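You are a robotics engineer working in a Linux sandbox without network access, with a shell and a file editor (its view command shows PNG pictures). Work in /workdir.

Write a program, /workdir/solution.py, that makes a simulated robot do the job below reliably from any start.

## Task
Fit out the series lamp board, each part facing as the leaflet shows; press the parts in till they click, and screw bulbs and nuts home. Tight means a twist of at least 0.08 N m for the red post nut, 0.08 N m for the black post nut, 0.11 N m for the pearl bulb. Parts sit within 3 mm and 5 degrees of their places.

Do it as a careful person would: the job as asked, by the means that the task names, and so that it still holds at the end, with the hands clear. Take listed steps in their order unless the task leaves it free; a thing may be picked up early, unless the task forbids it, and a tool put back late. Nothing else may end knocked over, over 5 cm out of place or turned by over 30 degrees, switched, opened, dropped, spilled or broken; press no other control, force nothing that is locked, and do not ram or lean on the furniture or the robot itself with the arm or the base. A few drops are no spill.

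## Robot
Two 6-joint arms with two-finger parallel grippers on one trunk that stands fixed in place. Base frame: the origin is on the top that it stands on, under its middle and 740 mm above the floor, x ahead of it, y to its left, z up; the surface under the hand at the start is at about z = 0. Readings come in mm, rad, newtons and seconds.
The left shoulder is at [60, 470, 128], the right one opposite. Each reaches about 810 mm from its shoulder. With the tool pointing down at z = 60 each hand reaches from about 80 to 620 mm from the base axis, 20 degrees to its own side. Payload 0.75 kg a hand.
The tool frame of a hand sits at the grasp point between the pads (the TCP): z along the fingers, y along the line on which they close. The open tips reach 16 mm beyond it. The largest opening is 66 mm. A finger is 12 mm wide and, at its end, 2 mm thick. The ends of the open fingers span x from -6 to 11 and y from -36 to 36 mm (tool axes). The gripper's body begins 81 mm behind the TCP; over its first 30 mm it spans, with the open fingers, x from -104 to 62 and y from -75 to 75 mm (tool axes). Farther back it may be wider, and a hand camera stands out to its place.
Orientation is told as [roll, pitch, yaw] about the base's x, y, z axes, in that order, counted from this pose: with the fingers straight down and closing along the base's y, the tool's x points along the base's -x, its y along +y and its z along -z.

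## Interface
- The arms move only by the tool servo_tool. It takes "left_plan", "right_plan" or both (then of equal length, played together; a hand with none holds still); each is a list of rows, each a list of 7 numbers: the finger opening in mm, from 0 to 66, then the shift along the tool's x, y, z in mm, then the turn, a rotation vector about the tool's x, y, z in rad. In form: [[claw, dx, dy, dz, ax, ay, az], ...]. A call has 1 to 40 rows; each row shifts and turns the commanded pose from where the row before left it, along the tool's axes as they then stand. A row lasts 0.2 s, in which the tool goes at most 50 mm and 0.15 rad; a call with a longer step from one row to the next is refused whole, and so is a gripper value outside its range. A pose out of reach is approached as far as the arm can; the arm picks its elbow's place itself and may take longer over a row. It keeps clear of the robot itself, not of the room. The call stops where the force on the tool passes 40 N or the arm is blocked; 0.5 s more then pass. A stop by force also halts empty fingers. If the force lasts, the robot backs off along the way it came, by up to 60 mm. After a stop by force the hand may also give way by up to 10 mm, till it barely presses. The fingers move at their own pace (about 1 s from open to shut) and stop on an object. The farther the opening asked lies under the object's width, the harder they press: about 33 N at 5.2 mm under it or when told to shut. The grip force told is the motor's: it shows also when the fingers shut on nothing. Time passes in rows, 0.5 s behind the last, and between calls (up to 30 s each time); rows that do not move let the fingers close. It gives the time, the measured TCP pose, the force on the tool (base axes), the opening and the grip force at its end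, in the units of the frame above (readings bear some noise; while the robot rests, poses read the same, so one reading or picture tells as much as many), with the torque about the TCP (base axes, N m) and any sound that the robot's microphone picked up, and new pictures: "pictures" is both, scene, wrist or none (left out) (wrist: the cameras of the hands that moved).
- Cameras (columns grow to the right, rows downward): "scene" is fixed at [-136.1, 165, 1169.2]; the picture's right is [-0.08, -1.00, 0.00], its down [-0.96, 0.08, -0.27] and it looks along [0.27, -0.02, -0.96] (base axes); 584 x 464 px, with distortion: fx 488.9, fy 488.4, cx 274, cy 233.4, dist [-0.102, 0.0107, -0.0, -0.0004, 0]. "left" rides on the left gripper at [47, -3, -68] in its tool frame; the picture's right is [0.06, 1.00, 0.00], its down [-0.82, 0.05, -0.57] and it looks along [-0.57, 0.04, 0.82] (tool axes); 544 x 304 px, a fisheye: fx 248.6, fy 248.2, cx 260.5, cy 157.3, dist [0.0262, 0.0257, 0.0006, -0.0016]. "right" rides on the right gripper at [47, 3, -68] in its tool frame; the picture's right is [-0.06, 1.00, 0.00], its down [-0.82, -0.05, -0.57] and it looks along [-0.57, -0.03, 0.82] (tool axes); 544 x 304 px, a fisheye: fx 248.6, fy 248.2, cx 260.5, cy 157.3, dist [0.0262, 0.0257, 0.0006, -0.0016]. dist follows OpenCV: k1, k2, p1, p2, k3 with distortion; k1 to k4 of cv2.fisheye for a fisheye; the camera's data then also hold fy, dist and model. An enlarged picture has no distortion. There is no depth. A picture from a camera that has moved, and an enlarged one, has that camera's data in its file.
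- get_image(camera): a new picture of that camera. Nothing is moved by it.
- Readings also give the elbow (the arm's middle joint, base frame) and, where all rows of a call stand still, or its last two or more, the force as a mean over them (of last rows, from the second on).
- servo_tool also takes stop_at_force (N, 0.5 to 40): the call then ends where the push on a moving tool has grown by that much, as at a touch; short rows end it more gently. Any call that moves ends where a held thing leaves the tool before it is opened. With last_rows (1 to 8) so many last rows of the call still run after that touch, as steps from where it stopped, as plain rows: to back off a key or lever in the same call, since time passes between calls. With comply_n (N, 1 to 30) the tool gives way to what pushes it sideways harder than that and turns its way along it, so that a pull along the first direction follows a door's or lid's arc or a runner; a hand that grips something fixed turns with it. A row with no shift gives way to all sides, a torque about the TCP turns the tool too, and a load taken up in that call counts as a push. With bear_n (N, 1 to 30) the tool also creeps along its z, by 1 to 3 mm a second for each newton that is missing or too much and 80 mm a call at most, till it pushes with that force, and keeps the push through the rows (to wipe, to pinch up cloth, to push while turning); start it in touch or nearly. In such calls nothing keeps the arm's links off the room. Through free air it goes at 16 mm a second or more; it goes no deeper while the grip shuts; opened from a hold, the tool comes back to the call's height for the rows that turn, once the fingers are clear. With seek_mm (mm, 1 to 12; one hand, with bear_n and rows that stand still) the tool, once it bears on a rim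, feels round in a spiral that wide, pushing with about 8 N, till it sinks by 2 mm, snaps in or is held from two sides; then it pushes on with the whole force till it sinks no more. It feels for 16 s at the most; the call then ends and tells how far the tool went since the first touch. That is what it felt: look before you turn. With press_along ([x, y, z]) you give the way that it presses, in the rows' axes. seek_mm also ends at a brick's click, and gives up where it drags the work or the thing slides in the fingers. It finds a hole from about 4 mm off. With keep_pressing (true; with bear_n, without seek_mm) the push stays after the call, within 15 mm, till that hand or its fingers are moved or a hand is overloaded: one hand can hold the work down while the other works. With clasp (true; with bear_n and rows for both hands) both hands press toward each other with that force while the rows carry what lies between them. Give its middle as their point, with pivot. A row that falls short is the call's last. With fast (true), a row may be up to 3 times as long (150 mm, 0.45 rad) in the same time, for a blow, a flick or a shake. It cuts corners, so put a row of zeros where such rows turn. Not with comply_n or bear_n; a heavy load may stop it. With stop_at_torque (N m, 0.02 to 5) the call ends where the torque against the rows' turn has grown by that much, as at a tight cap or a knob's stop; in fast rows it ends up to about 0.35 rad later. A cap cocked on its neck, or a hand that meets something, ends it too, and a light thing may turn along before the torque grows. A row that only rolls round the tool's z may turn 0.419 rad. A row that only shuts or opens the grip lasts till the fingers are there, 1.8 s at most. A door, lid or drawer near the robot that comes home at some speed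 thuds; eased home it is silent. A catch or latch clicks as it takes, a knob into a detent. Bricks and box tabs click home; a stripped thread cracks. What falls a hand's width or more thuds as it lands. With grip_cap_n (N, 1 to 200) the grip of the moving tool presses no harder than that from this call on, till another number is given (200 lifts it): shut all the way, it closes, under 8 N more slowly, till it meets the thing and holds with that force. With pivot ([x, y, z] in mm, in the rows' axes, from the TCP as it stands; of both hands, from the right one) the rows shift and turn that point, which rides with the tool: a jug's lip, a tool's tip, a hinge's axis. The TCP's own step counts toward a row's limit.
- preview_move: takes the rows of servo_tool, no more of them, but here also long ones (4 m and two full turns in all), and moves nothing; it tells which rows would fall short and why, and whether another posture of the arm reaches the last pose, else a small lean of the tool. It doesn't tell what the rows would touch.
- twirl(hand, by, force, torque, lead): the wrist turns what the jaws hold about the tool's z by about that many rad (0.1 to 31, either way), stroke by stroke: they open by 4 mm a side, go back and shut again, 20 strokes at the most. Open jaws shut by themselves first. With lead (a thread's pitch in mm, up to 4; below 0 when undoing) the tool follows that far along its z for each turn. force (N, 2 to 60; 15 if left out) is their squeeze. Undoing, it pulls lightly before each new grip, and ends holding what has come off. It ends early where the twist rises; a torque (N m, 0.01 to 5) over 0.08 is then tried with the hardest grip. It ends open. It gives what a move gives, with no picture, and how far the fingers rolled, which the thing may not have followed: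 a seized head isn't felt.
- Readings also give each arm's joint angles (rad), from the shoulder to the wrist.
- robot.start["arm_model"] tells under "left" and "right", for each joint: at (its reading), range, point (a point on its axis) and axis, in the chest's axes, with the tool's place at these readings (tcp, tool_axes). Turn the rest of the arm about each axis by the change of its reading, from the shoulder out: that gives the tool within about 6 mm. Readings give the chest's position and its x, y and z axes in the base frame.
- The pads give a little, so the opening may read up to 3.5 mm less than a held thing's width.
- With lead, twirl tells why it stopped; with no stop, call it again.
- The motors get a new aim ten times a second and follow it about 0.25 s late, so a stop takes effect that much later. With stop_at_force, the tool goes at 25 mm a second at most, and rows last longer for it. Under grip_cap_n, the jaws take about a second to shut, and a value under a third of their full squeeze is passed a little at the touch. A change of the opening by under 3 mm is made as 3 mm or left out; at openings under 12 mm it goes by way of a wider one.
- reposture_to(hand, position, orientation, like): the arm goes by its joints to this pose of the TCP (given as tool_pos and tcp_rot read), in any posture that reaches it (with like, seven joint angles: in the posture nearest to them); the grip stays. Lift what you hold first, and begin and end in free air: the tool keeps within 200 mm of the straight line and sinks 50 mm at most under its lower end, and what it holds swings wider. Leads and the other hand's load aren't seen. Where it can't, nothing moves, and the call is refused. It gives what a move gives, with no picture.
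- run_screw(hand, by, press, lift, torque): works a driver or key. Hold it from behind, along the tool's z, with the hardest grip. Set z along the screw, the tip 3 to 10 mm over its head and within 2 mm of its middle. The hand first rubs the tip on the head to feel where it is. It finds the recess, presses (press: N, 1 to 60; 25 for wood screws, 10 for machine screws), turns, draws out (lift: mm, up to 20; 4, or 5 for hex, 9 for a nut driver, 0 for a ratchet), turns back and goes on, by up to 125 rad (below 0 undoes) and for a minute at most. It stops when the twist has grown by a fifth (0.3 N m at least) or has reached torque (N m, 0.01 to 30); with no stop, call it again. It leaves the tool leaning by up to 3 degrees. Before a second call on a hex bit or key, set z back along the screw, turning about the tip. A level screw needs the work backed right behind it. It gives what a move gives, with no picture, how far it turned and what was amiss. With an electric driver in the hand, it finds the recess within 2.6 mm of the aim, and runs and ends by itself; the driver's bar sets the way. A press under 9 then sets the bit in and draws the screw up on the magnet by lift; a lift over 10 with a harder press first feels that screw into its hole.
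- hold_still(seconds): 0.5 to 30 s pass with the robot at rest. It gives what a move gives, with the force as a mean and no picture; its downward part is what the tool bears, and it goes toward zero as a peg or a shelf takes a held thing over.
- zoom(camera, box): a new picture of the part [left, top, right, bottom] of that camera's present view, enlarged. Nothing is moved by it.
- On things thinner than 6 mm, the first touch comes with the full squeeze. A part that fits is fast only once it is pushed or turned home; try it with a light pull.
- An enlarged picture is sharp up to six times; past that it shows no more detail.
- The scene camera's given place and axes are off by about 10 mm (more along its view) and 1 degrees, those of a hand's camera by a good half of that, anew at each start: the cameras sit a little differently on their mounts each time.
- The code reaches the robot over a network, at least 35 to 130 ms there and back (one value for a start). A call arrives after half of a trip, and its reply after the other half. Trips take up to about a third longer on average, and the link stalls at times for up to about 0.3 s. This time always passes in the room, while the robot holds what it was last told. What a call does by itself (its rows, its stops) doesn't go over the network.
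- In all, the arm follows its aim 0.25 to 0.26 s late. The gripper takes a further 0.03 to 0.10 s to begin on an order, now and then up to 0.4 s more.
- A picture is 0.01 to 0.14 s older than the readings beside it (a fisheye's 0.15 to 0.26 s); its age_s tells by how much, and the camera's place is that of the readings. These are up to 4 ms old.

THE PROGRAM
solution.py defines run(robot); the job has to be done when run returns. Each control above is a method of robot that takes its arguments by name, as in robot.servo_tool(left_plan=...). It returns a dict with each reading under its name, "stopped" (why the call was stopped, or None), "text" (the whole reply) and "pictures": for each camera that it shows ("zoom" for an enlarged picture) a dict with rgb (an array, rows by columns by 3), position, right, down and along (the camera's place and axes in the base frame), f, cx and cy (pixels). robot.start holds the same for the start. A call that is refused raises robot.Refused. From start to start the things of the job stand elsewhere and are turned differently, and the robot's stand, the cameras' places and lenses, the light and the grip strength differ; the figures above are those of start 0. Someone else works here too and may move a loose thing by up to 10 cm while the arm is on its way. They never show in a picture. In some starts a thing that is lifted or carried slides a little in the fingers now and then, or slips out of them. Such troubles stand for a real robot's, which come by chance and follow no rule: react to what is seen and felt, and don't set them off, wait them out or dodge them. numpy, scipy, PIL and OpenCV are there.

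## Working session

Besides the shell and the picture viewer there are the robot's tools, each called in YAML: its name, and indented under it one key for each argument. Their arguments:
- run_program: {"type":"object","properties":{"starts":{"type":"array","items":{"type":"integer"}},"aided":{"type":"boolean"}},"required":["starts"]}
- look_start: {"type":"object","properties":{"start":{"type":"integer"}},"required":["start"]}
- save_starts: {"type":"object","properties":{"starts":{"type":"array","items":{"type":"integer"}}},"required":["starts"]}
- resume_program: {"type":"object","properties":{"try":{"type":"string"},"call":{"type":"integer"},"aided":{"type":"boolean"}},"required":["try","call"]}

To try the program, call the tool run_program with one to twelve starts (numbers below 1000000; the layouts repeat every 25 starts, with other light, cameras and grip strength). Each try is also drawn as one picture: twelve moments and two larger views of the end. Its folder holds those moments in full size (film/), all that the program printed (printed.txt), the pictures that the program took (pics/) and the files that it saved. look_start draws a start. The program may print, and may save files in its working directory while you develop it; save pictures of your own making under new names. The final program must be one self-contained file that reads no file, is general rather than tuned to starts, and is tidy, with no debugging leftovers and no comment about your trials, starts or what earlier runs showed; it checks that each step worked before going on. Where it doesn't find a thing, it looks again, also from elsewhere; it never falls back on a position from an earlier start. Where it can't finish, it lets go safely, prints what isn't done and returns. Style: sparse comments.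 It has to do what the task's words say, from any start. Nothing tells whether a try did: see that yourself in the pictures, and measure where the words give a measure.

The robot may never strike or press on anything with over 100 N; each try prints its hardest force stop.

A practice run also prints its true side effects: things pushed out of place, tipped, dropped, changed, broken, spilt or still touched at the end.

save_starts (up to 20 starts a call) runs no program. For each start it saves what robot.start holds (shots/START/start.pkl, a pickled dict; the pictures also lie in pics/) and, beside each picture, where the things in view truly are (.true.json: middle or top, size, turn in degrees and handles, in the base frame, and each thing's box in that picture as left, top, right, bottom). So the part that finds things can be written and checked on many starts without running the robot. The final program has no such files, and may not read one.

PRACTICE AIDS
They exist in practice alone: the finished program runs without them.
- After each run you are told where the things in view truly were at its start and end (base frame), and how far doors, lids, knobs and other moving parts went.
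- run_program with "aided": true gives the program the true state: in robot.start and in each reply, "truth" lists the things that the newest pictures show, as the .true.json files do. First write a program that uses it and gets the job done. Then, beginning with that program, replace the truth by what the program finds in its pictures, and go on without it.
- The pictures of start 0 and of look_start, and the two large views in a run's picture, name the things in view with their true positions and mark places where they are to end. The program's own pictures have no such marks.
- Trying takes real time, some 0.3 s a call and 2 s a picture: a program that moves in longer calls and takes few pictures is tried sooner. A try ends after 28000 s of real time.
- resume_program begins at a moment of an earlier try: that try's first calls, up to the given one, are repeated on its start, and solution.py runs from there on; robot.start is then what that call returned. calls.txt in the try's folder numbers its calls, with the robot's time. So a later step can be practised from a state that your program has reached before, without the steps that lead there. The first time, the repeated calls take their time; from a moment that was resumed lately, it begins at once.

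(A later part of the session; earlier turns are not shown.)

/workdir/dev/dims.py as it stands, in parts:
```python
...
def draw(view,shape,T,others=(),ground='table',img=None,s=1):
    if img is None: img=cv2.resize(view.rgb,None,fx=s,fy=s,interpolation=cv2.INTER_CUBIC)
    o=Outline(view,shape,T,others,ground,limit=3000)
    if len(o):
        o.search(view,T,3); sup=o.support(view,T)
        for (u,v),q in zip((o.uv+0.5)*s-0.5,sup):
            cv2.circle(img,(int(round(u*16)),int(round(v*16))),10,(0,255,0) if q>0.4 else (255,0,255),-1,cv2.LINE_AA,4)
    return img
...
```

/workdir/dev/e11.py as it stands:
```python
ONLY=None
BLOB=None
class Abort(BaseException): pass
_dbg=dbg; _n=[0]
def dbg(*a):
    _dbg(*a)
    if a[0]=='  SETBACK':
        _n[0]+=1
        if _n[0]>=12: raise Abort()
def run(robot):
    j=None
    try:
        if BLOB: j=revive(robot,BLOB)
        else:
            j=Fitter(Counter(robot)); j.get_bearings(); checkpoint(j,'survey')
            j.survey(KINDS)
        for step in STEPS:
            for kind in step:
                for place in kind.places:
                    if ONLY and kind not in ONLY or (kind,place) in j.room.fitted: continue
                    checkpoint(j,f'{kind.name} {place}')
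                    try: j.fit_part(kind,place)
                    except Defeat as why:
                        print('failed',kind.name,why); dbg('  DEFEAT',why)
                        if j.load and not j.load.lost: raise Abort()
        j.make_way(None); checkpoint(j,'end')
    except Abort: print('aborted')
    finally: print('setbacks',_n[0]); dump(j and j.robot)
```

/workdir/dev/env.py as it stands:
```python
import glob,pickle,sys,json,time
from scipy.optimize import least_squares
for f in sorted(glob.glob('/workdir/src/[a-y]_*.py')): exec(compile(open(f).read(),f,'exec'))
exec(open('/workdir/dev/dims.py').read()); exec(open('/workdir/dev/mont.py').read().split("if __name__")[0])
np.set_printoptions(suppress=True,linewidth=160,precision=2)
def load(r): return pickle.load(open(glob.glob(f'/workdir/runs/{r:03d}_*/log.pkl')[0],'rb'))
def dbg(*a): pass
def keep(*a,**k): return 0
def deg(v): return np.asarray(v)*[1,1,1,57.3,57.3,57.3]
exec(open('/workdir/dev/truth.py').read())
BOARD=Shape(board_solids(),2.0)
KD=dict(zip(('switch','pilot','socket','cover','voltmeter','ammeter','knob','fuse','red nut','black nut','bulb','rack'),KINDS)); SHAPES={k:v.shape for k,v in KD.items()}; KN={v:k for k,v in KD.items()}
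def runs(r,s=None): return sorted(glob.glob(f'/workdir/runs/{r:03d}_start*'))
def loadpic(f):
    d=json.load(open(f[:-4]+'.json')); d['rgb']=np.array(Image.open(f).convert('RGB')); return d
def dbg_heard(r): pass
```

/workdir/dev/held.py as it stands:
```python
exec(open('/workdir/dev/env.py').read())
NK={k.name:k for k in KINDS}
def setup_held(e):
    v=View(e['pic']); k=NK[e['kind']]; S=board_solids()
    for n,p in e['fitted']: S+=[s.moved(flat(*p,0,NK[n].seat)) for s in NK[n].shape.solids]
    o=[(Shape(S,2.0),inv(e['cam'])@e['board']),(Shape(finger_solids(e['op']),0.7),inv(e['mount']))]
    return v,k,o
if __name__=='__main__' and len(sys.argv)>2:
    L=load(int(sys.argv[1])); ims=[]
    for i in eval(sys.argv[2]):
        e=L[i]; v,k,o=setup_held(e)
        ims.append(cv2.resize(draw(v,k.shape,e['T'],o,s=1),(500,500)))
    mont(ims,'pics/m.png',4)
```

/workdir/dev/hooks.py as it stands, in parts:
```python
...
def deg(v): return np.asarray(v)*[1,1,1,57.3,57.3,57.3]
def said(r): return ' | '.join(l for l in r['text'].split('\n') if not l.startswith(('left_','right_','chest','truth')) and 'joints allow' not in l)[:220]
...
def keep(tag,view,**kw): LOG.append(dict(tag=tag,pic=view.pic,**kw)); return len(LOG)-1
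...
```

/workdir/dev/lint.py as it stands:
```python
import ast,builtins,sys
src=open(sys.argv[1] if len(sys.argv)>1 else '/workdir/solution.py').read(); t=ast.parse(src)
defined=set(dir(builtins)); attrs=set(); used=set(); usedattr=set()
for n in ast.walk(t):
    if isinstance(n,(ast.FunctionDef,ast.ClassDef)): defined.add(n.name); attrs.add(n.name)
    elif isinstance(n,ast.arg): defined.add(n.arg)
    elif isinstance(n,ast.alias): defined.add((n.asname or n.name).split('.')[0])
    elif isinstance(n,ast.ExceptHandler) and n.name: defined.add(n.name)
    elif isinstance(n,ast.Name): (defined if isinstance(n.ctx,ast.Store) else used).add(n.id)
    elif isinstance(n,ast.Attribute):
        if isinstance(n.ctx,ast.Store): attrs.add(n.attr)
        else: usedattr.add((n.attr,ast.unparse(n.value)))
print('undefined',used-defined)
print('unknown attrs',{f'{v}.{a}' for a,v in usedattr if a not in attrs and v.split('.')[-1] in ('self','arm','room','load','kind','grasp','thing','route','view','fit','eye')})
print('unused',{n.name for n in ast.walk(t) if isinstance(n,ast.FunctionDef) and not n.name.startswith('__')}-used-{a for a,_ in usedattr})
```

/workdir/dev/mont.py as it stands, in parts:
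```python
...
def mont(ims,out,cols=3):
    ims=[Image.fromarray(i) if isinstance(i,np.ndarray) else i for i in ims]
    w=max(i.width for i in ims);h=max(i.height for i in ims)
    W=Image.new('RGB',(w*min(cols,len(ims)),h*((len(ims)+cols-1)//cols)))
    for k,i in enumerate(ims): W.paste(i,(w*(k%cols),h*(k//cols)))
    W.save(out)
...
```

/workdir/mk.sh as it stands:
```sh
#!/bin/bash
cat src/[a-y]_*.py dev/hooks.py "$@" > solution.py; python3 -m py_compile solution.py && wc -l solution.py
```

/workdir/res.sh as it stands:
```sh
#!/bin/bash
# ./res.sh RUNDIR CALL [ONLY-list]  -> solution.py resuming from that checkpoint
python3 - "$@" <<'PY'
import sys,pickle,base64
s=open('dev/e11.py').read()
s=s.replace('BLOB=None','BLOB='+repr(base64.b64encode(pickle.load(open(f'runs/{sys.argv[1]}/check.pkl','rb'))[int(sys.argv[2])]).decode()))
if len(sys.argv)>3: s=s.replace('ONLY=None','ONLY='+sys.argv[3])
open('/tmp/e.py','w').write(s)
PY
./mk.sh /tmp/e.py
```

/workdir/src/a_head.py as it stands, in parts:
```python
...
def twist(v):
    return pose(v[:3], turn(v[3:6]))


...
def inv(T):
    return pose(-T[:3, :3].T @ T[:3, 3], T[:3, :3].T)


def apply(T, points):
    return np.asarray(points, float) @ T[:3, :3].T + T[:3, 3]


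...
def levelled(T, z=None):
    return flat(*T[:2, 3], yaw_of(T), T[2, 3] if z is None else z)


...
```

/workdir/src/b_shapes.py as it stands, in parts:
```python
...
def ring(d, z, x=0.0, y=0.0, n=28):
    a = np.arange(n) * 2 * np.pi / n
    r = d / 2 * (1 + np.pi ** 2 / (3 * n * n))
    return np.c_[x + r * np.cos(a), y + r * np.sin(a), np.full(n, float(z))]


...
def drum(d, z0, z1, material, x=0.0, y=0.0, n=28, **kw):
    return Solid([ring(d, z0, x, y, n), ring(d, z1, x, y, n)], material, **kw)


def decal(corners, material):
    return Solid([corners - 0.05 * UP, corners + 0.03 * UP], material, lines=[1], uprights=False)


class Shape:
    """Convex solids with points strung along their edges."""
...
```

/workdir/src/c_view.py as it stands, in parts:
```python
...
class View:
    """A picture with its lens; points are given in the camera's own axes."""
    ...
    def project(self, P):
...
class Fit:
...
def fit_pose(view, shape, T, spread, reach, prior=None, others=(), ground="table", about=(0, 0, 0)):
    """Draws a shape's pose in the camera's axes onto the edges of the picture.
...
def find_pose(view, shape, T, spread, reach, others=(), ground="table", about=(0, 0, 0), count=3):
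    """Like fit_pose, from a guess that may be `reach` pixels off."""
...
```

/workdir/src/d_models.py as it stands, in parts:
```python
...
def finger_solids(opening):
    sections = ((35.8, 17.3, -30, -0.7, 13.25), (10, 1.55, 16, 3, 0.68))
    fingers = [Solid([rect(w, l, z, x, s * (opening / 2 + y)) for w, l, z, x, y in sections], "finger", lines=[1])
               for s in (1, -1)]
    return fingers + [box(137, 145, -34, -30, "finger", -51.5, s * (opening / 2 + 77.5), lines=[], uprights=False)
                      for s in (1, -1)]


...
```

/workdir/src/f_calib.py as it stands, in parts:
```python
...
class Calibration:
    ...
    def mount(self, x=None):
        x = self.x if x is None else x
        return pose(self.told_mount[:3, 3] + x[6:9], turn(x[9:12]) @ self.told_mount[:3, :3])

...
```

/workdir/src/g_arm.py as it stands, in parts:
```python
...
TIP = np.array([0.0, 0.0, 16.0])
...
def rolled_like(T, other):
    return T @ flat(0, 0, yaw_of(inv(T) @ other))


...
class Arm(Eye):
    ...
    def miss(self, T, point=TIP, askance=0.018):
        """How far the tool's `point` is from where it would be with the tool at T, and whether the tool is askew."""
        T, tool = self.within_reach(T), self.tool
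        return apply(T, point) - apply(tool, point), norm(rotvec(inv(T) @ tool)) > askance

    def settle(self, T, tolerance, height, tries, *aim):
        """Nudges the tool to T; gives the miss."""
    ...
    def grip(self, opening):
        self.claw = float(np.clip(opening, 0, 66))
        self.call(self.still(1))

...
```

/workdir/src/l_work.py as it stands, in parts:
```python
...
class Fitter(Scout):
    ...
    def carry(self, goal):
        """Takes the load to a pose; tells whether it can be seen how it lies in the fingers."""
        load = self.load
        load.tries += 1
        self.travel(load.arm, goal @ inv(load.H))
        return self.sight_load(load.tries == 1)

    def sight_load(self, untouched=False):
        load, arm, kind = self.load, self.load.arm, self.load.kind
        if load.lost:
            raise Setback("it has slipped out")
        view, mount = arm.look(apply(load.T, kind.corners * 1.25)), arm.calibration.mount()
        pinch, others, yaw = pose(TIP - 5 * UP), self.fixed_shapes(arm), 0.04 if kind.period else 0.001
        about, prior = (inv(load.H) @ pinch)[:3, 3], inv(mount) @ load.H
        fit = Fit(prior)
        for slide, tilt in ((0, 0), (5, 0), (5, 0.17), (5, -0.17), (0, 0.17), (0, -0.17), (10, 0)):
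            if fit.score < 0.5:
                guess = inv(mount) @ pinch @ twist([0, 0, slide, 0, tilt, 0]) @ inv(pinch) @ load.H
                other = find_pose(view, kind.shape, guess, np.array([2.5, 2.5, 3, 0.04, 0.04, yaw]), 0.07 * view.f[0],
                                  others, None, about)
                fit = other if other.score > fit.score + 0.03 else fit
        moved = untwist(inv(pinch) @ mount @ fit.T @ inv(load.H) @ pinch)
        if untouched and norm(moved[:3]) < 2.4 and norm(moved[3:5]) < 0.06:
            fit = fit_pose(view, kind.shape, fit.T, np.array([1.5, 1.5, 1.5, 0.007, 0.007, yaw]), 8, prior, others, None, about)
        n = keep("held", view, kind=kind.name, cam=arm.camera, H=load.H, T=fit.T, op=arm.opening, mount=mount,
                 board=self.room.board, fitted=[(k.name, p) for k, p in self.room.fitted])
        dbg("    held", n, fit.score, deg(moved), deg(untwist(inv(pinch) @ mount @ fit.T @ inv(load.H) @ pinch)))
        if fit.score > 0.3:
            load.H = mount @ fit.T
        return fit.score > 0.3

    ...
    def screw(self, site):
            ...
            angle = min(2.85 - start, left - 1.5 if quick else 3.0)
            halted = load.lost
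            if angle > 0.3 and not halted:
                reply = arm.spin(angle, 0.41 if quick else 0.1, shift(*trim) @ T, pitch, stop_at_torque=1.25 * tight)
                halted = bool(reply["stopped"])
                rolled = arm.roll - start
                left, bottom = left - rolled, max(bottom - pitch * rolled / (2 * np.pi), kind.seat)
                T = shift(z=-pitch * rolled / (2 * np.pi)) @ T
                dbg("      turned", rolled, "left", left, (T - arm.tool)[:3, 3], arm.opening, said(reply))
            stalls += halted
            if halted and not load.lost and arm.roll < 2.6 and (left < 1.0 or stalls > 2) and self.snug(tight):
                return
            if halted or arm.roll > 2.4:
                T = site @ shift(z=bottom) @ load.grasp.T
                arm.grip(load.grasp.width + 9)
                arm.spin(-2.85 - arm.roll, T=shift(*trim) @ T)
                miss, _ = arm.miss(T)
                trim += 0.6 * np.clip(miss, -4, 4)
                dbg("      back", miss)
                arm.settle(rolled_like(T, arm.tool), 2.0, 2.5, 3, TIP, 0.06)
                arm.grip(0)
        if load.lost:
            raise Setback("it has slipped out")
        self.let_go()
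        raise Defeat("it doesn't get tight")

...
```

```bash
cd /workdir && python3 - <<'E'
def sub(p,a,b):
    s=open(p).read(); assert s.count(a)==1,(p,a,s.count(a)); open(p,'w').write(s.replace(a,b))
w='src/l_work.py'
s=open(w).read(); a=s.index('        fit = Fit(prior)\n'); b=s.index('        n = keep("held"')
s=s[:a]+'''        fit = find_pose(view, kind.shape, prior, np.array([1.5, 1.5, 1.5, 0.007, 0.007, yaw]), 0.04 * view.f[0], others, None, about)
        first = fit.score
        for k, (slide, tilt) in enumerate(((0, 0), (5, 0), (5, 0.17), (5, -0.17), (0, 0.17), (0, -0.17), (10, 0), (-10, 0))):
            if k == 0 or fit.score < 0.5:
                guess = inv(mount) @ pinch @ twist([0, 0, slide, 0, tilt, 0]) @ inv(pinch) @ load.H
                other = find_pose(view, kind.shape, guess, np.array([2.5, 2.5, 3, 0.04, 0.04, yaw]), 0.07 * view.f[0],
                                  others, None, about)
                fit = other if other.score > fit.score + 0.04 else fit
'''+s[b:]
s=s.replace('dbg("    held", n, fit.score, deg(moved), deg','dbg("    held", n, first, fit.score, deg')
s=s.replace('return self.sight_load(load.tries == 1)','return self.sight_load()').replace('def sight_load(self, untouched=False):','def sight_load(self):')
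s=s.replace('''(T - arm.tool)[:3, 3], arm.opening, said(reply))
''','''(T - arm.tool)[:3, 3], arm.opening, said(reply))
                dbg_peek(self, arm, site)
''')
s=s.replace('''                arm.settle(rolled_like(T, arm.tool), 2.0, 2.5, 3, TIP, 0.06)
                arm.grip(0)
''','''                arm.settle(rolled_like(T, arm.tool), 2.0, 2.5, 3, TIP, 0.06)
                dbg_peek(self, arm, site)
                arm.grip(0)
                dbg("      shut", arm.opening, arm.miss(T)[0])
''')
open(w,'w').write(s)
s=open('dev/hooks.py').read()
s+='''def dbg_peek(j,arm,site):
    if 'truth' not in j.robot.start: return
    r=j.robot.get_image(camera=arm.name); tr=r.get('truth'); tr=tr['things'] if isinstance(tr,dict) else tr
    n=keep('peek',View(r['pictures'][arm.name]),cam=arm.camera,site=site,op=arm.opening,mount=arm.calibration.mount(),board=j.room.board)
    dbg('        peek',n,'tq',arm.reply[arm.name+'_ft_torque'],'F',arm.reply[arm.name+'_force'],[(x['name'][:6],x['centre'],x['yaw'],x.get('tilt')) for x in tr if 'board' in x['name'] or 'bulb' in x['name'] and x['centre'][2]>50])
'''
open('dev/hooks.py','w').write(s)
E
sed -i 's/if _n\[0\]>=12/if _n[0]>=LIMIT/; s/^ONLY=None/ONLY=None\nLIMIT=6/' dev/e11.py; ./res.sh 021_start2 458; python3 dev/lint.py
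```

```text
2051 solution.py
undefined set()
unknown attrs {'self.PRIOR'}
unused {'wrap', 'run'}
```

resume_program:
  try: "021_start2"
  call: 458
  aided: true

```text
start 2: the program ran to its end; ended at 1048 s after 189 calls; force stops 0; side effects: none; picture: runs/022_start2/film.png
truly, at the start (base frame, mm): series lamp board middle [257.0, 16.0, 38.0], turned -89.0 degrees; switch module middle [58.0, 165.0, 14.0], turned 66.0 degrees; switch module middle [145.0, 263.0, 14.0], turned 79.0 degrees; switch module middle [221.0, 478.0, 14.0], turned 68.0 degrees; pilot lamp module middle [242.0, 273.0, 13.0], turned -165.0 degrees; three-pin module middle [336.0, 421.0, 12.0], turned -80.0 degrees; cover plate middle [459.0, 312.0, 5.0], turned 108.0 degrees; round voltmeter middle [418.0, -157.0, 13.0], turned -56.0 degrees; square ammeter middle [85.0, -157.0, 13.0], turned -136.0 degrees; fuse carrier middle [39.0, 242.0, 15.0], turned 70.0 degrees; fuse carrier middle [199.0, 342.0, 15.0], turned -82.0 degrees; pointer knob middle [206.0, -464.0, 9.0], turned 176.0 degrees; red post nut middle [110.0, -58.0, 9.0], turned 98.0 degrees; black post nut middle [489.0, -293.0, 9.0], turned 14.0 degrees; pearl bulb middle [199.0, -293.0, 38.0], turned 65.0 degrees; pearl bulb middle [51.0, -320.0, 38.0], turned -91.0 degrees
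truly, at the end (base frame, mm): series lamp board middle [256.0, 17.0, 38.0], turned -90.0 degrees; switch module middle [194.0, 123.0, 51.0], turned -89.0 degrees; switch module middle [193.0, 151.0, 51.0], turned -90.0 degrees; switch module middle [194.0, 95.0, 51.0], turned -90.0 degrees; pilot lamp module middle [194.0, 67.0, 50.0], turned 91.0 degrees; three-pin module middle [194.0, 28.0, 49.0], turned -90.0 degrees; cover plate middle [194.0, 84.0, 53.0], turned -90.0 degrees; round voltmeter middle [320.0, -51.0, 49.0], turned -89.0 degrees; square ammeter middle [320.0, -121.0, 49.0], turned -89.0 degrees; fuse carrier middle [259.0, 152.0, 66.0], turned 90.0 degrees; fuse carrier middle [260.0, 77.0, 67.0], turned -89.0 degrees; pointer knob middle [260.0, -3.0, 57.0], turned -93.0 degrees; red post nut middle [261.0, -68.0, 62.0], turned -29.0 degrees; black post nut middle [261.0, -123.0, 62.0], turned -22.0 degrees; pearl bulb middle [319.0, 17.0, 94.0], turned -102.0 degrees; pearl bulb middle [319.0, 87.0, 94.0], turned 79.0 degrees
setbacks 0
real 1363 in calls 470
```

```bash
cd /workdir; grep -v -e "seen " -e "  lower" runs/022_start2/dbg.txt | uniq | sed 's/series//; s/pearl //g; s/; the commanded.*//' | cut -c1-175 | head -150
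```

```text
== bulb (-70, 63) call 458 clock 0
      preview every row is in reach
  route right [100.  80.] 2.91 lean 0 w 44 d 14 at [  58.97 -312.78] 32.99
    part 0 0.68 0.68 [ 0.35 -1.45  0.37 -0.1  -0.17 -0.  ]
    near 2 0.87 [ 0.4   0.99 -0.07  0.57 -0.3  -0.  ]
      settled 1 [-0.35  0.64  1.18]
    grip 40.30 44 33.00
      crossing 270 150 7.74 47
    held 3 0.68 0.68 [ 1.    0.04 -0.12  0.43 -0.78  0.  ]
    down [100.86  81.43   2.06] 0.20
      preview every row is in reach
  route left final 1.04 lean 0 w 44 d 14 at [100.86  81.43] -30.19
    part 4 0.71 0.71 [ 0.63 -1.27  1.73 -0.51  0.25 -0.  ]
    near 6 0.90 [0.32 0.64 0.09 0.03 0.02 0.  ]
      settled 0 [-0.1  -0.5   0.35]
    grip 40.30 44 33.00
    held 7 0.69 0.69 [ 0.01  0.14 -0.69 -0.04 -0.52  0.  ]
    board 8 0.75 671 [ 1.05 -0.19  0.21 -0.   -0.03 -0.29]
      settled 0 [-0.7   0.01 -0.14]
    offered [ 0.64 -0.28 79.14  0.32  0.05 -0.08]
      at [-0.13  0.1  72.25  0.38  0.07 -0.08]
      bear 5 [-2.6, 5.4, 3.1] clock: 802.0
      at [ 0.29  0.64 66.26  0.25 -0.09 -0.08]
      turned 2.99 left 12.72 [-1.1   0.6   0.08] 40.30 clock: 805.5
        peek 9 tq [0.7, -0.38, 0.02] F [0.2, -1.5, -5.3] [('', [256.0, 16.0, 38.0], -90.0, 0), ('', [319.0, 86.0, 101.0], 87.0, 0)]
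      back [-0.02  0.    3.02]
      settled 2 [ 0.29 -0.26  0.52]
        peek 10 tq [-0.28, -0.11, 0.0] F [-4.6, 6.7, -5.4] [('', [256.0, 16.0, 38.0], -90.0, 0), ('', [319.0, 86.0, 101.0], 87.0, 0)]
      shut 40.70 [-0.18 -0.34  0.12]
      turned 2.25 left 10.47 [ 0.22 -0.25  0.04] 40.70 clock: 816.1 | stopped in row 8 (left hand): the torque grew by the amount asked
        peek 11 tq [0.12, 0.11, -0.04] F [2.4, -2.3, 2.6] [('', [256.0, 16.0, 38.0], -90.0, 0), ('', [319.0, 86.0, 100.0], -42.0, 0)]
      back [-0.82  0.84 -2.64]
      settled 2 [ 0.25  0.61 -2.19]
        peek 12 tq [0.29, 0.09, -0.06] F [9.1, -13.4, 1.6] [('', [256.0, 16.0, 38.0], -90.0, 0), ('', [319.0, 86.0, 100.0], -42.0, 0)]
      shut 40.70 [-0.18  0.1  -2.29]
      turned 5.68 left 4.79 [ 2.33 -1.28 -3.98] 40.30 clock: 827.0
        peek 13 tq [0.65, 0.11, 0.04] F [-2.6, 1.8, -4.9] [('', [255.0, 16.0, 39.0], -89.0, 1), ('', [317.0, 87.0, 99.0], -7.0, 1)]
      back [ 0.33 -0.25 -6.16]
      settled 2 [ 0.18 -0.44  0.24]
        peek 14 tq [0.11, 0.15, 0.02] F [7.7, -10.9, 0.2] [('', [256.0, 16.0, 38.0], -89.0, 0), ('', [318.0, 87.0, 97.0], -6.0, 0)]
      shut 40.00 [ 0.74 -0.24  0.04]
      turned 3.28 left 1.51 [ 1.25 -2.28 -0.87] 40.00 clock: 838.3
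        peek 15 tq [0.3, 0.01, 0.08] F [-5.3, 7.4, -5.9] [('', [256.0, 16.0, 39.0], -89.0, 0), ('', [318.0, 87.0, 96.0], 167.0, 0)]
      turned 1.55 left -0.04 [-0.05 -1.48 -0.76] 39.60 clock: 843.1 | stopped in row 18 (left hand): the torque grew by the amount asked
        peek 16 tq [0.31, 0.41, -0.11] F [3.0, -4.6, 1.0] [('', [256.0, 16.0, 38.0], -89.0, 0), ('', [318.0, 87.0, 95.0], 79.0, 0)]
      snug [0.34]
== bulb (-140, 63) call 528 clock 847.40
  route right [100.  80.] 2.71 lean 0 w 44 d 14 at [ 451.4  -339.93] 27.06
    part 17 0.83 0.83 [ 0.45  2.46  1.97  0.39 -0.13  0.  ]
    near 19 0.87 [-0.36 -0.41 -0.08  0.12  0.32  0.  ]
      settled 0 [-0.43 -0.31  1.18]
    grip 39.60 44 33.30
    held 20 0.66 0.66 [-1.58  0.18 -1.14 -0.01 -0.64  0.  ]
    down [101.05  80.81   1.83] 0.59
      preview every row is in reach
  route left final 0.81 lean 0 w 44 d 14 at [101.05  80.81] 59.77
    part 21 0.70 0.70 [-0.87 -0.76  1.71  0.05  0.17 -0.  ]
    near 23 0.90 [ 0.19  0.21 -0.29  0.   -0.01 -0.  ]
      settled 0 [-0.49 -0.51 -0.54]
    grip 40.70 44 32.70
    held 24 0.70 0.70 [-0.19  0.08 -1.22  0.21 -0.76 -0.  ]
    board 25 0.68 617 [ 0.15 -1.34 -0.02  0.02  0.02 -0.02]
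      settled 1 [ 0.3   0.15 -0.22]
    offered [-0.01  0.34 79.22 -0.24  0.07  0.  ]
      at [ 0.59  0.05 70.46 -0.1  -0.31  0.06]
      bear 5 [-2.5, 1.2, 5.1] clock: 917.3
      at [ 0.73 -0.93 66.27 -0.14 -0.2   0.11]
      turned 2.91 left 12.80 [-0.1   0.6   0.33] 40.30 clock: 920.4
        peek 26 tq [0.23, -0.06, 0.06] F [2.4, -3.3, -2.0] [('', [255.0, 17.0, 38.0], -89.0, 0), ('', [317.0, 88.0, 94.0], 79.0, 0)]
      back [-0.12  0.74  1.81]
      settled 0 [-0.12  0.74  1.81]
        peek 27 tq [-0.01, 0.07, 0.03] F [3.4, -3.6, 0.2] [('', [255.0, 17.0, 38.0], -89.0, 0), ('', [317.0, 88.0, 94.0], 79.0, 0)]
      shut 40.30 [-0.12  0.64  1.71]
      turned 5.69 left 7.12 [-0.05 -0.47  1.84] 40.30 clock: 930.0
        peek 28 tq [0.03, -0.14, -0.01] F [2.5, -3.9, -1.6] [('', [255.0, 17.0, 38.0], -89.0, 0), ('', [316.0, 88.0, 94.0], 79.0, 0)]
      back [ 0.02 -0.58  1.14]
      settled 0 [ 0.02 -0.58  1.14]
        peek 29 tq [-0.17, -0.04, 0.03] F [0.8, 0.5, -3.3] [('', [255.0, 17.0, 38.0], -89.0, 0), ('', [316.0, 88.0, 94.0], 79.0, 0)]
      shut 40.30 [ 0.94 -0.04  1.14]
      turned 5.60 left 1.52 [-0.15 -0.58 -0.37] 40.30 clock: 940.0
        peek 30 tq [0.07, -0.02, 0.02] F [2.6, -2.2, -0.2] [('', [255.0, 17.0, 39.0], -89.0, 0), ('', [317.0, 88.0, 95.0], 79.0, 0)]
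      back [ 0.33 -0.64 -0.67]
      settled 0 [ 0.33 -0.64 -0.67]
        peek 31 tq [-0.08, -0.07, 0.0] F [-2.0, 2.5, -2.7] [('', [255.0, 18.0, 38.0], -89.0, 0), ('', [317.0, 89.0, 94.0], 79.0, 0)]
      shut 41.00 [ 0.61 -0.35 -0.87]
      turned 1.41 left 0.11 [ 0.95 -0.37 -0.78] 41.00 clock: 950.7 | stopped in row 17 (left hand): the torque grew by the amount asked
        peek 32 tq [-0.47, -0.3, -0.24] F [-2.0, 2.7, -0.7] [('', [256.0, 18.0, 38.0], -89.0, 0), ('', [318.0, 88.0, 94.0], 79.0, 0)]
      snug [0.18, 0.24, 0.21, 0.55]
== bulb (0, 63) call 593 clock 959.00
  route right final 12.00 lean 0 w 44 d 14 at [ 207.72 -286.11] 31.69
    part 33 0.77 0.77 [-0.42  0.09  0.87 -0.48 -0.   -0.  ]
    near 35 0.89 [ 0.75  0.69 -0.18  0.14 -0.52  0.  ]
      settled 1 [0.32 0.78 0.95]
    grip 40.30 44 32.80
    held 36 0.56 0.56 [ 0.68  0.1   0.21 -0.09 -0.72 -0.  ]
    board 37 0.60 559 [-2.69 -1.46  1.01  0.46 -0.22 -0.11]
      settled 0 [-0.19  0.35 -0.82]
    offered [-0.12 -0.39 79.82 -0.15  0.25  0.04]
      at [-0.51 -1.56 65.29 -0.32  0.48 -0.11]
      bear 5 [9.8, 17.4, 9.0] clock: 991.2
      at [ 0.41 -1.27 65.32 -0.09 -0.62 -0.02]
      turned 1.07 left 14.63 [ 0.2  -0.49 -0.12] 40.00 clock: 994.4 | stopped in row 6 (right hand): the torque grew by the amount asked
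        peek 38 tq [0.01, 0.02, 0.0] F [3.2, 7.0, 5.4] [('', [256.0, 18.0, 38.0], -89.0, 0), ('', [319.0, 18.0, 102.0], 17.0, 0), ('', [318.0, 88.0, 94.0], 79.0, 0)]
      back [ 0.4 -0.7 -1.4]
      settled 0 [ 0.4 -0.7 -1.4]
        peek 39 tq [0.2, -0.12, 0.02] F [-0.9, -1.0, -4.9] [('', [256.0, 18.0, 38.0], -89.0, 0), ('', [319.0, 18.0, 102.0], 17.0, 0), ('', [318.0, 88.0, 94.0], 79.0, 0)]
      shut 41.00 [-1.32  0.48 -1.91]
      turned 5.69 left 8.94 [-1.03  1.14 -1.67] 41.00 clock: 1003.3
        peek 40 tq [0.19, -0.59, 0.06] F [-8.2, -16.6, -13.9] [('', [256.0, 17.0, 38.0], -89.0, 0), ('', [319.0, 18.0, 100.0], 52.0, 0), ('', [318.0, 88.0, 95.0], 79.0, 0)]
      back [-1.44 -0.03 -5.49]
      settled 3 [-0.03  0.23 -1.92]
        peek 41 tq [-0.23, 0.11, 0.01] F [11.7, 20.9, 3.1] [('', [256.0, 17.0, 38.0], -90.0, 0), ('', [319.0, 18.0, 99.0], 52.0, 0), ('', [318.0, 88.0, 94.0], 79.0, 0)]
      shut 41.40 [-1.    1.42 -2.82]
      turned 5.68 left 3.26 [-1.3   2.36 -2.34] 41.00 clock: 1016.4
        peek 42 tq [0.0, -0.35, 0.05] F [-2.7, -5.4, -3.4] [('', [256.0, 17.0, 38.0], -90.0, 0), ('', [319.0, 17.0, 96.0], 86.0, 0), ('', [319.0, 87.0, 94.0], 79.0, 0)]
      back [-0.83  0.43 -5.05]
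      settled 1 [-0.87 -0.19 -0.56]
        peek 43 tq [-0.19, 0.13, -0.04] F [10.2, 21.3, 2.0] [('', [256.0, 17.0, 38.0], -90.0, 0), ('', [319.0, 17.0, 96.0], 86.0, 0), ('', [319.0, 87.0, 94.0], 79.0, 0)]
      shut 40.30 [-1.66  1.06 -0.76]
      turned 1.75 left 1.51 [-1.79  2.05 -0.84] 40.30 clock: 1026.0
        peek 44 tq [-0.43, 0.43, 0.03] F [6.7, 9.9, 0.7] [('', [256.0, 17.0, 38.0], -90.0, 0), ('', [319.0, 17.0, 95.0], -15.0, 0), ('', [319.0, 87.0, 94.0], 79.0, 0)]
      turned 1.40 left 0.11 [-1.08  2.26 -0.83] 40.30 clock: 1030.1 | stopped in row 16 (right hand): the torque grew by the amount asked
        peek 45 tq [-0.27, 0.14, -0.22] F [2.5, 5.8, 1.9] [('', [256.0, 17.0, 38.0], -90.0, 0), ('', [319.0, 17.0, 94.0], -95.0, 0), ('', [319.0, 87.0, 94.0], 79.0, 0)]
      snug [0.22, 0.21, 0.25, 0.25]
== end call 647 clock 1048.20
```

```bash
cd /workdir && cat > /tmp/a.py <<'E'
exec(open('/workdir/dev/held.py').read().split("if __name__")[0])
L=load(21); ims=[]
for i in (81,83,84,86,88,89):
    e=L[i]; v=View(e['pic']); k=NK[e['kind']]
    o=[(Shape(finger_solids(e['op']),0.7),inv(e['mount']))]
    uv=v.project(apply(e['T'],k.corners)); c=uv.mean(0); h=np.ptp(uv,axis=0).max()*0.6
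    im=draw(v,k.shape,e['T'],o,s=1); M=np.array([[300/h,0,300-300/h*c[0]],[0,300/h,300-300/h*c[1]]])
    ims.append(cv2.warpAffine(cv2.addWeighted(im,0.35,v.rgb,0.65,0),M,(600,600),flags=cv2.INTER_CUBIC))
mont(ims,'pics/m.png',3)
E
python3 /tmp/a.py; sed -n '/def bundle/,/^def [a-z]*(/p' dev/dims.py | head -50; cat dev/t29.py
```

```text
def bundle(views,Ts,build,D,free,others=None,ground='table',reaches=(6,4,3,3),sig=1.0,verbose=True):
    D=dict(D); D0=dict(D); Ts=list(Ts); n=len(free); others=others or [()]*len(views)
    for reach in reaches:
        sh=build(D); e0=sh.edges
        dE=[]
        for k in free:
            h=0.002 if k.startswith('da') or k.startswith('ang') else 0.02
            D2=dict(D); D2[k]+=h; dE.append((build(D2).edges-e0)/h)
        steps=np.array([0.05]*3+[0.001]*3); Ls=[]
        for i,(v,T) in enumerate(zip(views,Ts)):
            o=Outline(v,sh,T,others[i],ground,limit=1500); o.search(v,T,reach)
            Jp=np.stack([o.moved(v,T@twist(d)) for d in np.diag(steps)],1)/steps
            ei=sh.edge[o.index]; fr=sh.part[o.index]
            Jd=np.stack([((v.project(apply(T,o.points+0.01*(d[ei,:3]*(1-fr)+d[ei,3:6]*fr)))-o.uv)*o.normal).sum(1)/0.01 for d in dE],1)
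            Ls.append((o,np.c_[Jd,Jp]))
        x=np.zeros(n+6*len(views))
        for blur in np.geomspace(reach/2,0.8,8):
            H=np.eye(len(x))*1e-6; b=np.zeros(len(x)); rr=[]
            H[:n,:n]+=np.eye(n)/sig**2; b[:n]-=(np.array([D[k]-D0[k] for k in free])+x[:n])/sig**2
            for i,(o,J) in enumerate(Ls):
                ix=np.r_[np.arange(n),n+6*i+np.arange(6)]
                r,w=o.misfit(J@x[ix],blur); H[np.ix_(ix,ix)]+=(J.T*w)@J; b[ix]+=J.T@(w*r); rr.append(np.sqrt((w*r*r).sum()/w.sum()))
            x+=np.linalg.solve(H,b)
        for j,k in enumerate(free): D[k]+=x[j]
        Ts=[T@twist(x[n+6*i:n+6*i+6]) for i,T in enumerate(Ts)]
    sd=np.sqrt(np.diag(np.linalg.inv(H)))
    if verbose: print(' '.join(f'{k}={D[k]:.2f}'+('?' if sd[j]>0.15 else '') for j,k in enumerate(free))); print('rms',np.round(rr,2))
    return D,Ts
def fingers_p(D,op):
    g=type('o',(),D); S=[]
    for s in (1,-1):
        def sec(x0,x1,y0,y1,z):
            return rect(x1-x0,y1-y0,z,(x0+x1)/2,s*(op/2+(y0+y1)/2))
        S.append(Solid([sec(g.bx0,g.bx1,g.by0,g.by1,-30),sec(g.tx0,g.tx1,g.ty0,g.ty1,g.tz)],'finger',lines=[1]))
    return Shape(S,0.7)
def ns(D): return type('o',(),D)
exec(open('/workdir/dev/env.py').read())
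R=[]
for f in sys.argv[1:]: R+=pickle.load(open(f,'rb'))
print(len(R))
M=np.array([r['miss'] for r in R]); print('miss rms',np.sqrt((M**2).mean(0)),'mean',M.mean(0),'max',np.abs(M).max(0))
for j in range(6):
    A=[];b=[]
    for r in R:
        if abs(r['goal'][j]-r['start'][j])<0.15 or abs(r['heading'][j])<0.99: continue
        g=np.r_[0,gravity_torques(Chain(r['side']).frames(r['q'])),0][j]; h=r['heading'][j]
        A.append([h,h*abs(g),-g,1]); b.append(r['aim'][j]-r['q'][j])
    A=np.array(A);b=np.array(b)*1000; x=np.linalg.lstsq(A,b,rcond=None)[0]; print(j,len(b),x,'rms',np.std(A@x-b).round(2),'g',np.abs(A[:,2]).max().round(2))
```

View /workdir/pics/m.png

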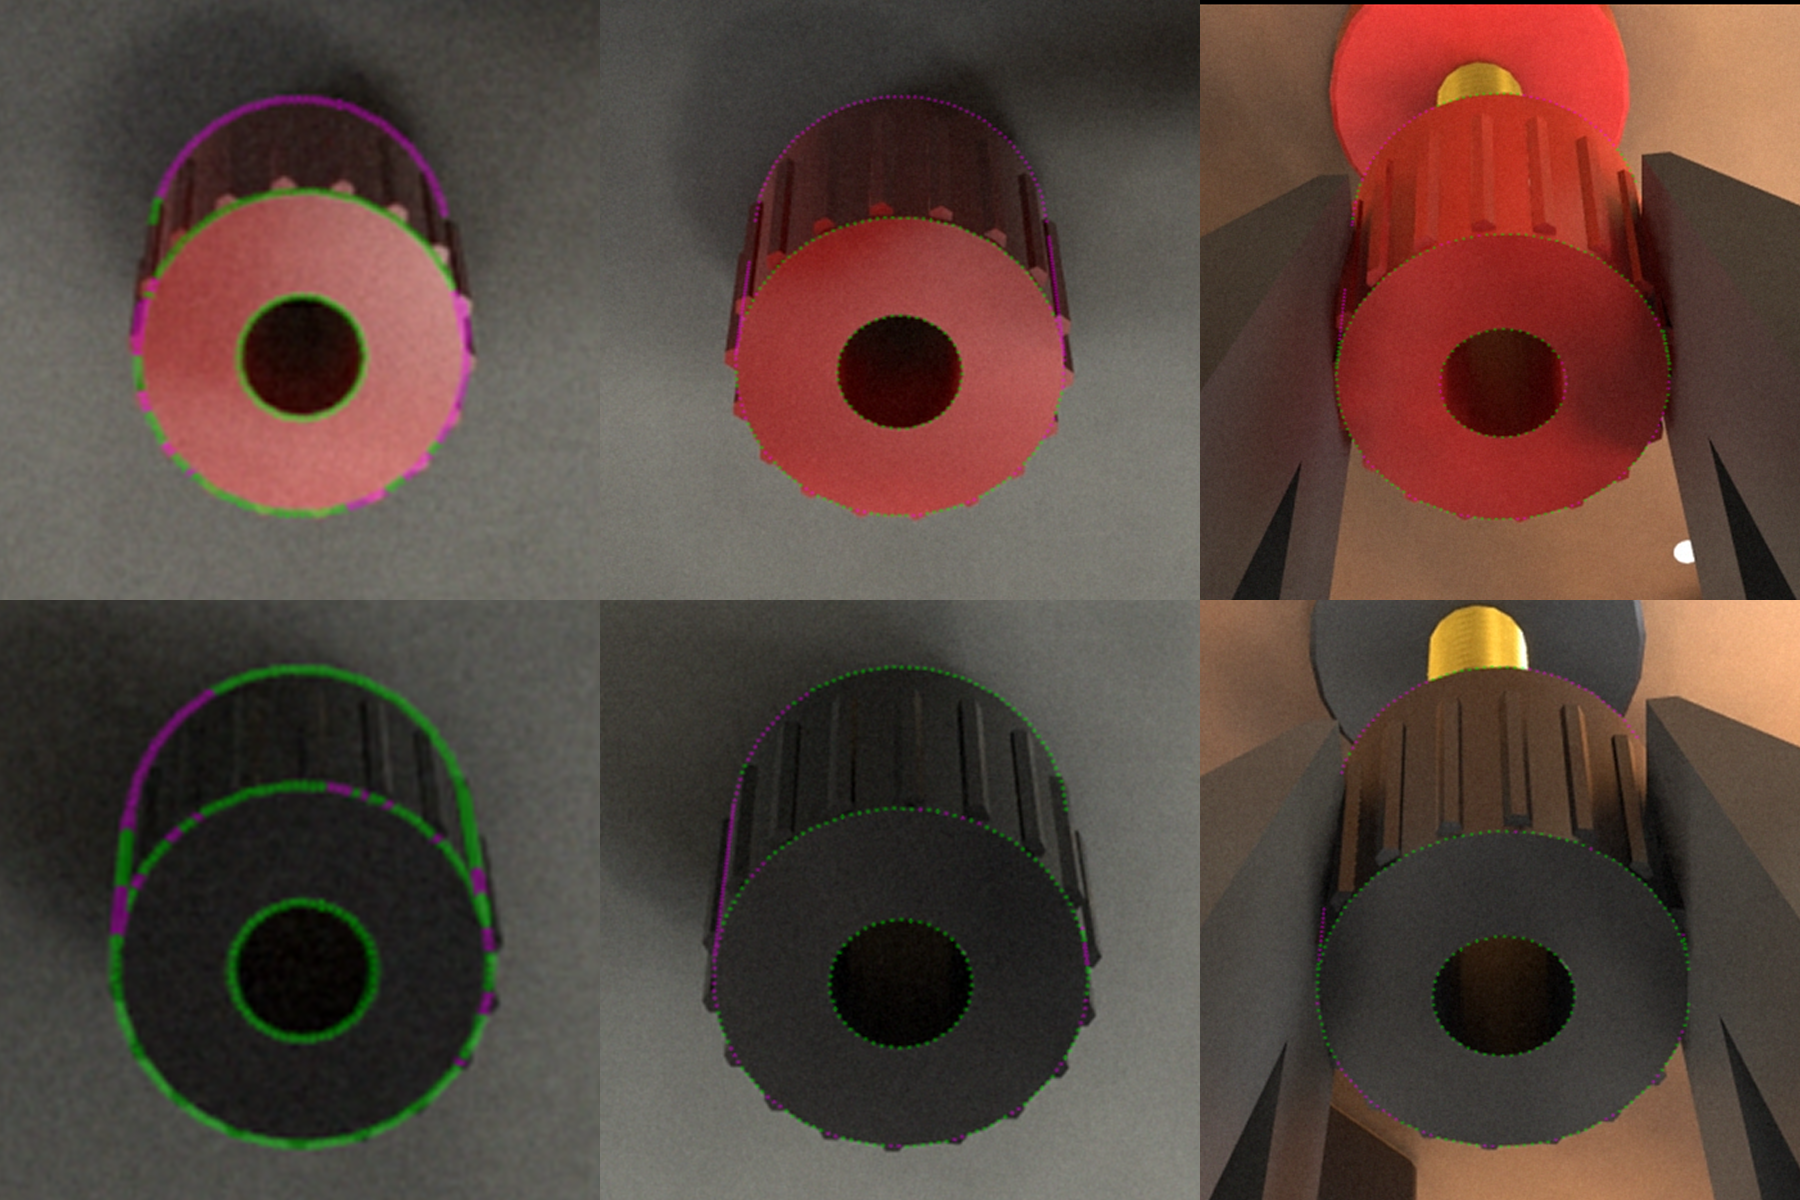

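```bash
cd /workdir && cat > /tmp/a.py <<'E'
exec(open('/workdir/dev/held.py').read().split("if __name__")[0])
E=[load(21)[i] for i in (81,83,86,88)]; L=load(20); E+=[L[i] for i in (356,358,362,364)]
for d,h,b in ((16.6,17,6.3),(16.8,18,6.4),(17,18,6.5),(17,17.5,6.5)):
    out=''
    for e in E:
        v=View(e['pic']); c='red' if 'red' in e['kind'] else 'black'
        sh=Shape([drum(d,0,h,c),decal(ring(b,h,n=16),'bore')],0.4)
        o=[(Shape(finger_solids(e['op']),0.7),inv(e['mount']))]
        P=levelled(e['cam']@e['T'])
        f=fit_pose(v,sh,inv(e['cam'])@P,np.array([5,5,8,.005,.005,.001]),12,None,o,'table',(0,0,9))
        out+=f" | {f.score:.2f} {(e['cam']@f.T)[2,3]:5.1f}"
    print(d,h,b,out)
E
python3 /tmp/a.py
```

```text
16.6 17 6.3  | 0.41   4.7 | 0.41   2.8 | 0.60   4.2 | 0.53   2.4 | 0.53   2.9 | 0.45   1.2 | 0.64   2.8 | 0.51   1.8
16.8 18 6.4  | 0.39   1.7 | 0.41  -0.1 | 0.57   0.8 | 0.52  -0.5 | 0.51  -0.4 | 0.43  -1.4 | 0.63  -0.8 | 0.48  -1.3
17 18 6.5  | 0.39   0.1 | 0.41  -1.2 | 0.58  -0.5 | 0.52  -1.5 | 0.51  -1.8 | 0.43  -2.5 | 0.63  -2.2 | 0.48  -2.2
17 17.5 6.5  | 0.40   0.9 | 0.40  -0.3 | 0.59   0.6 | 0.52  -0.7 | 0.52  -0.9 | 0.44  -1.8 | 0.63  -1.0 | 0.50  -1.3
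```

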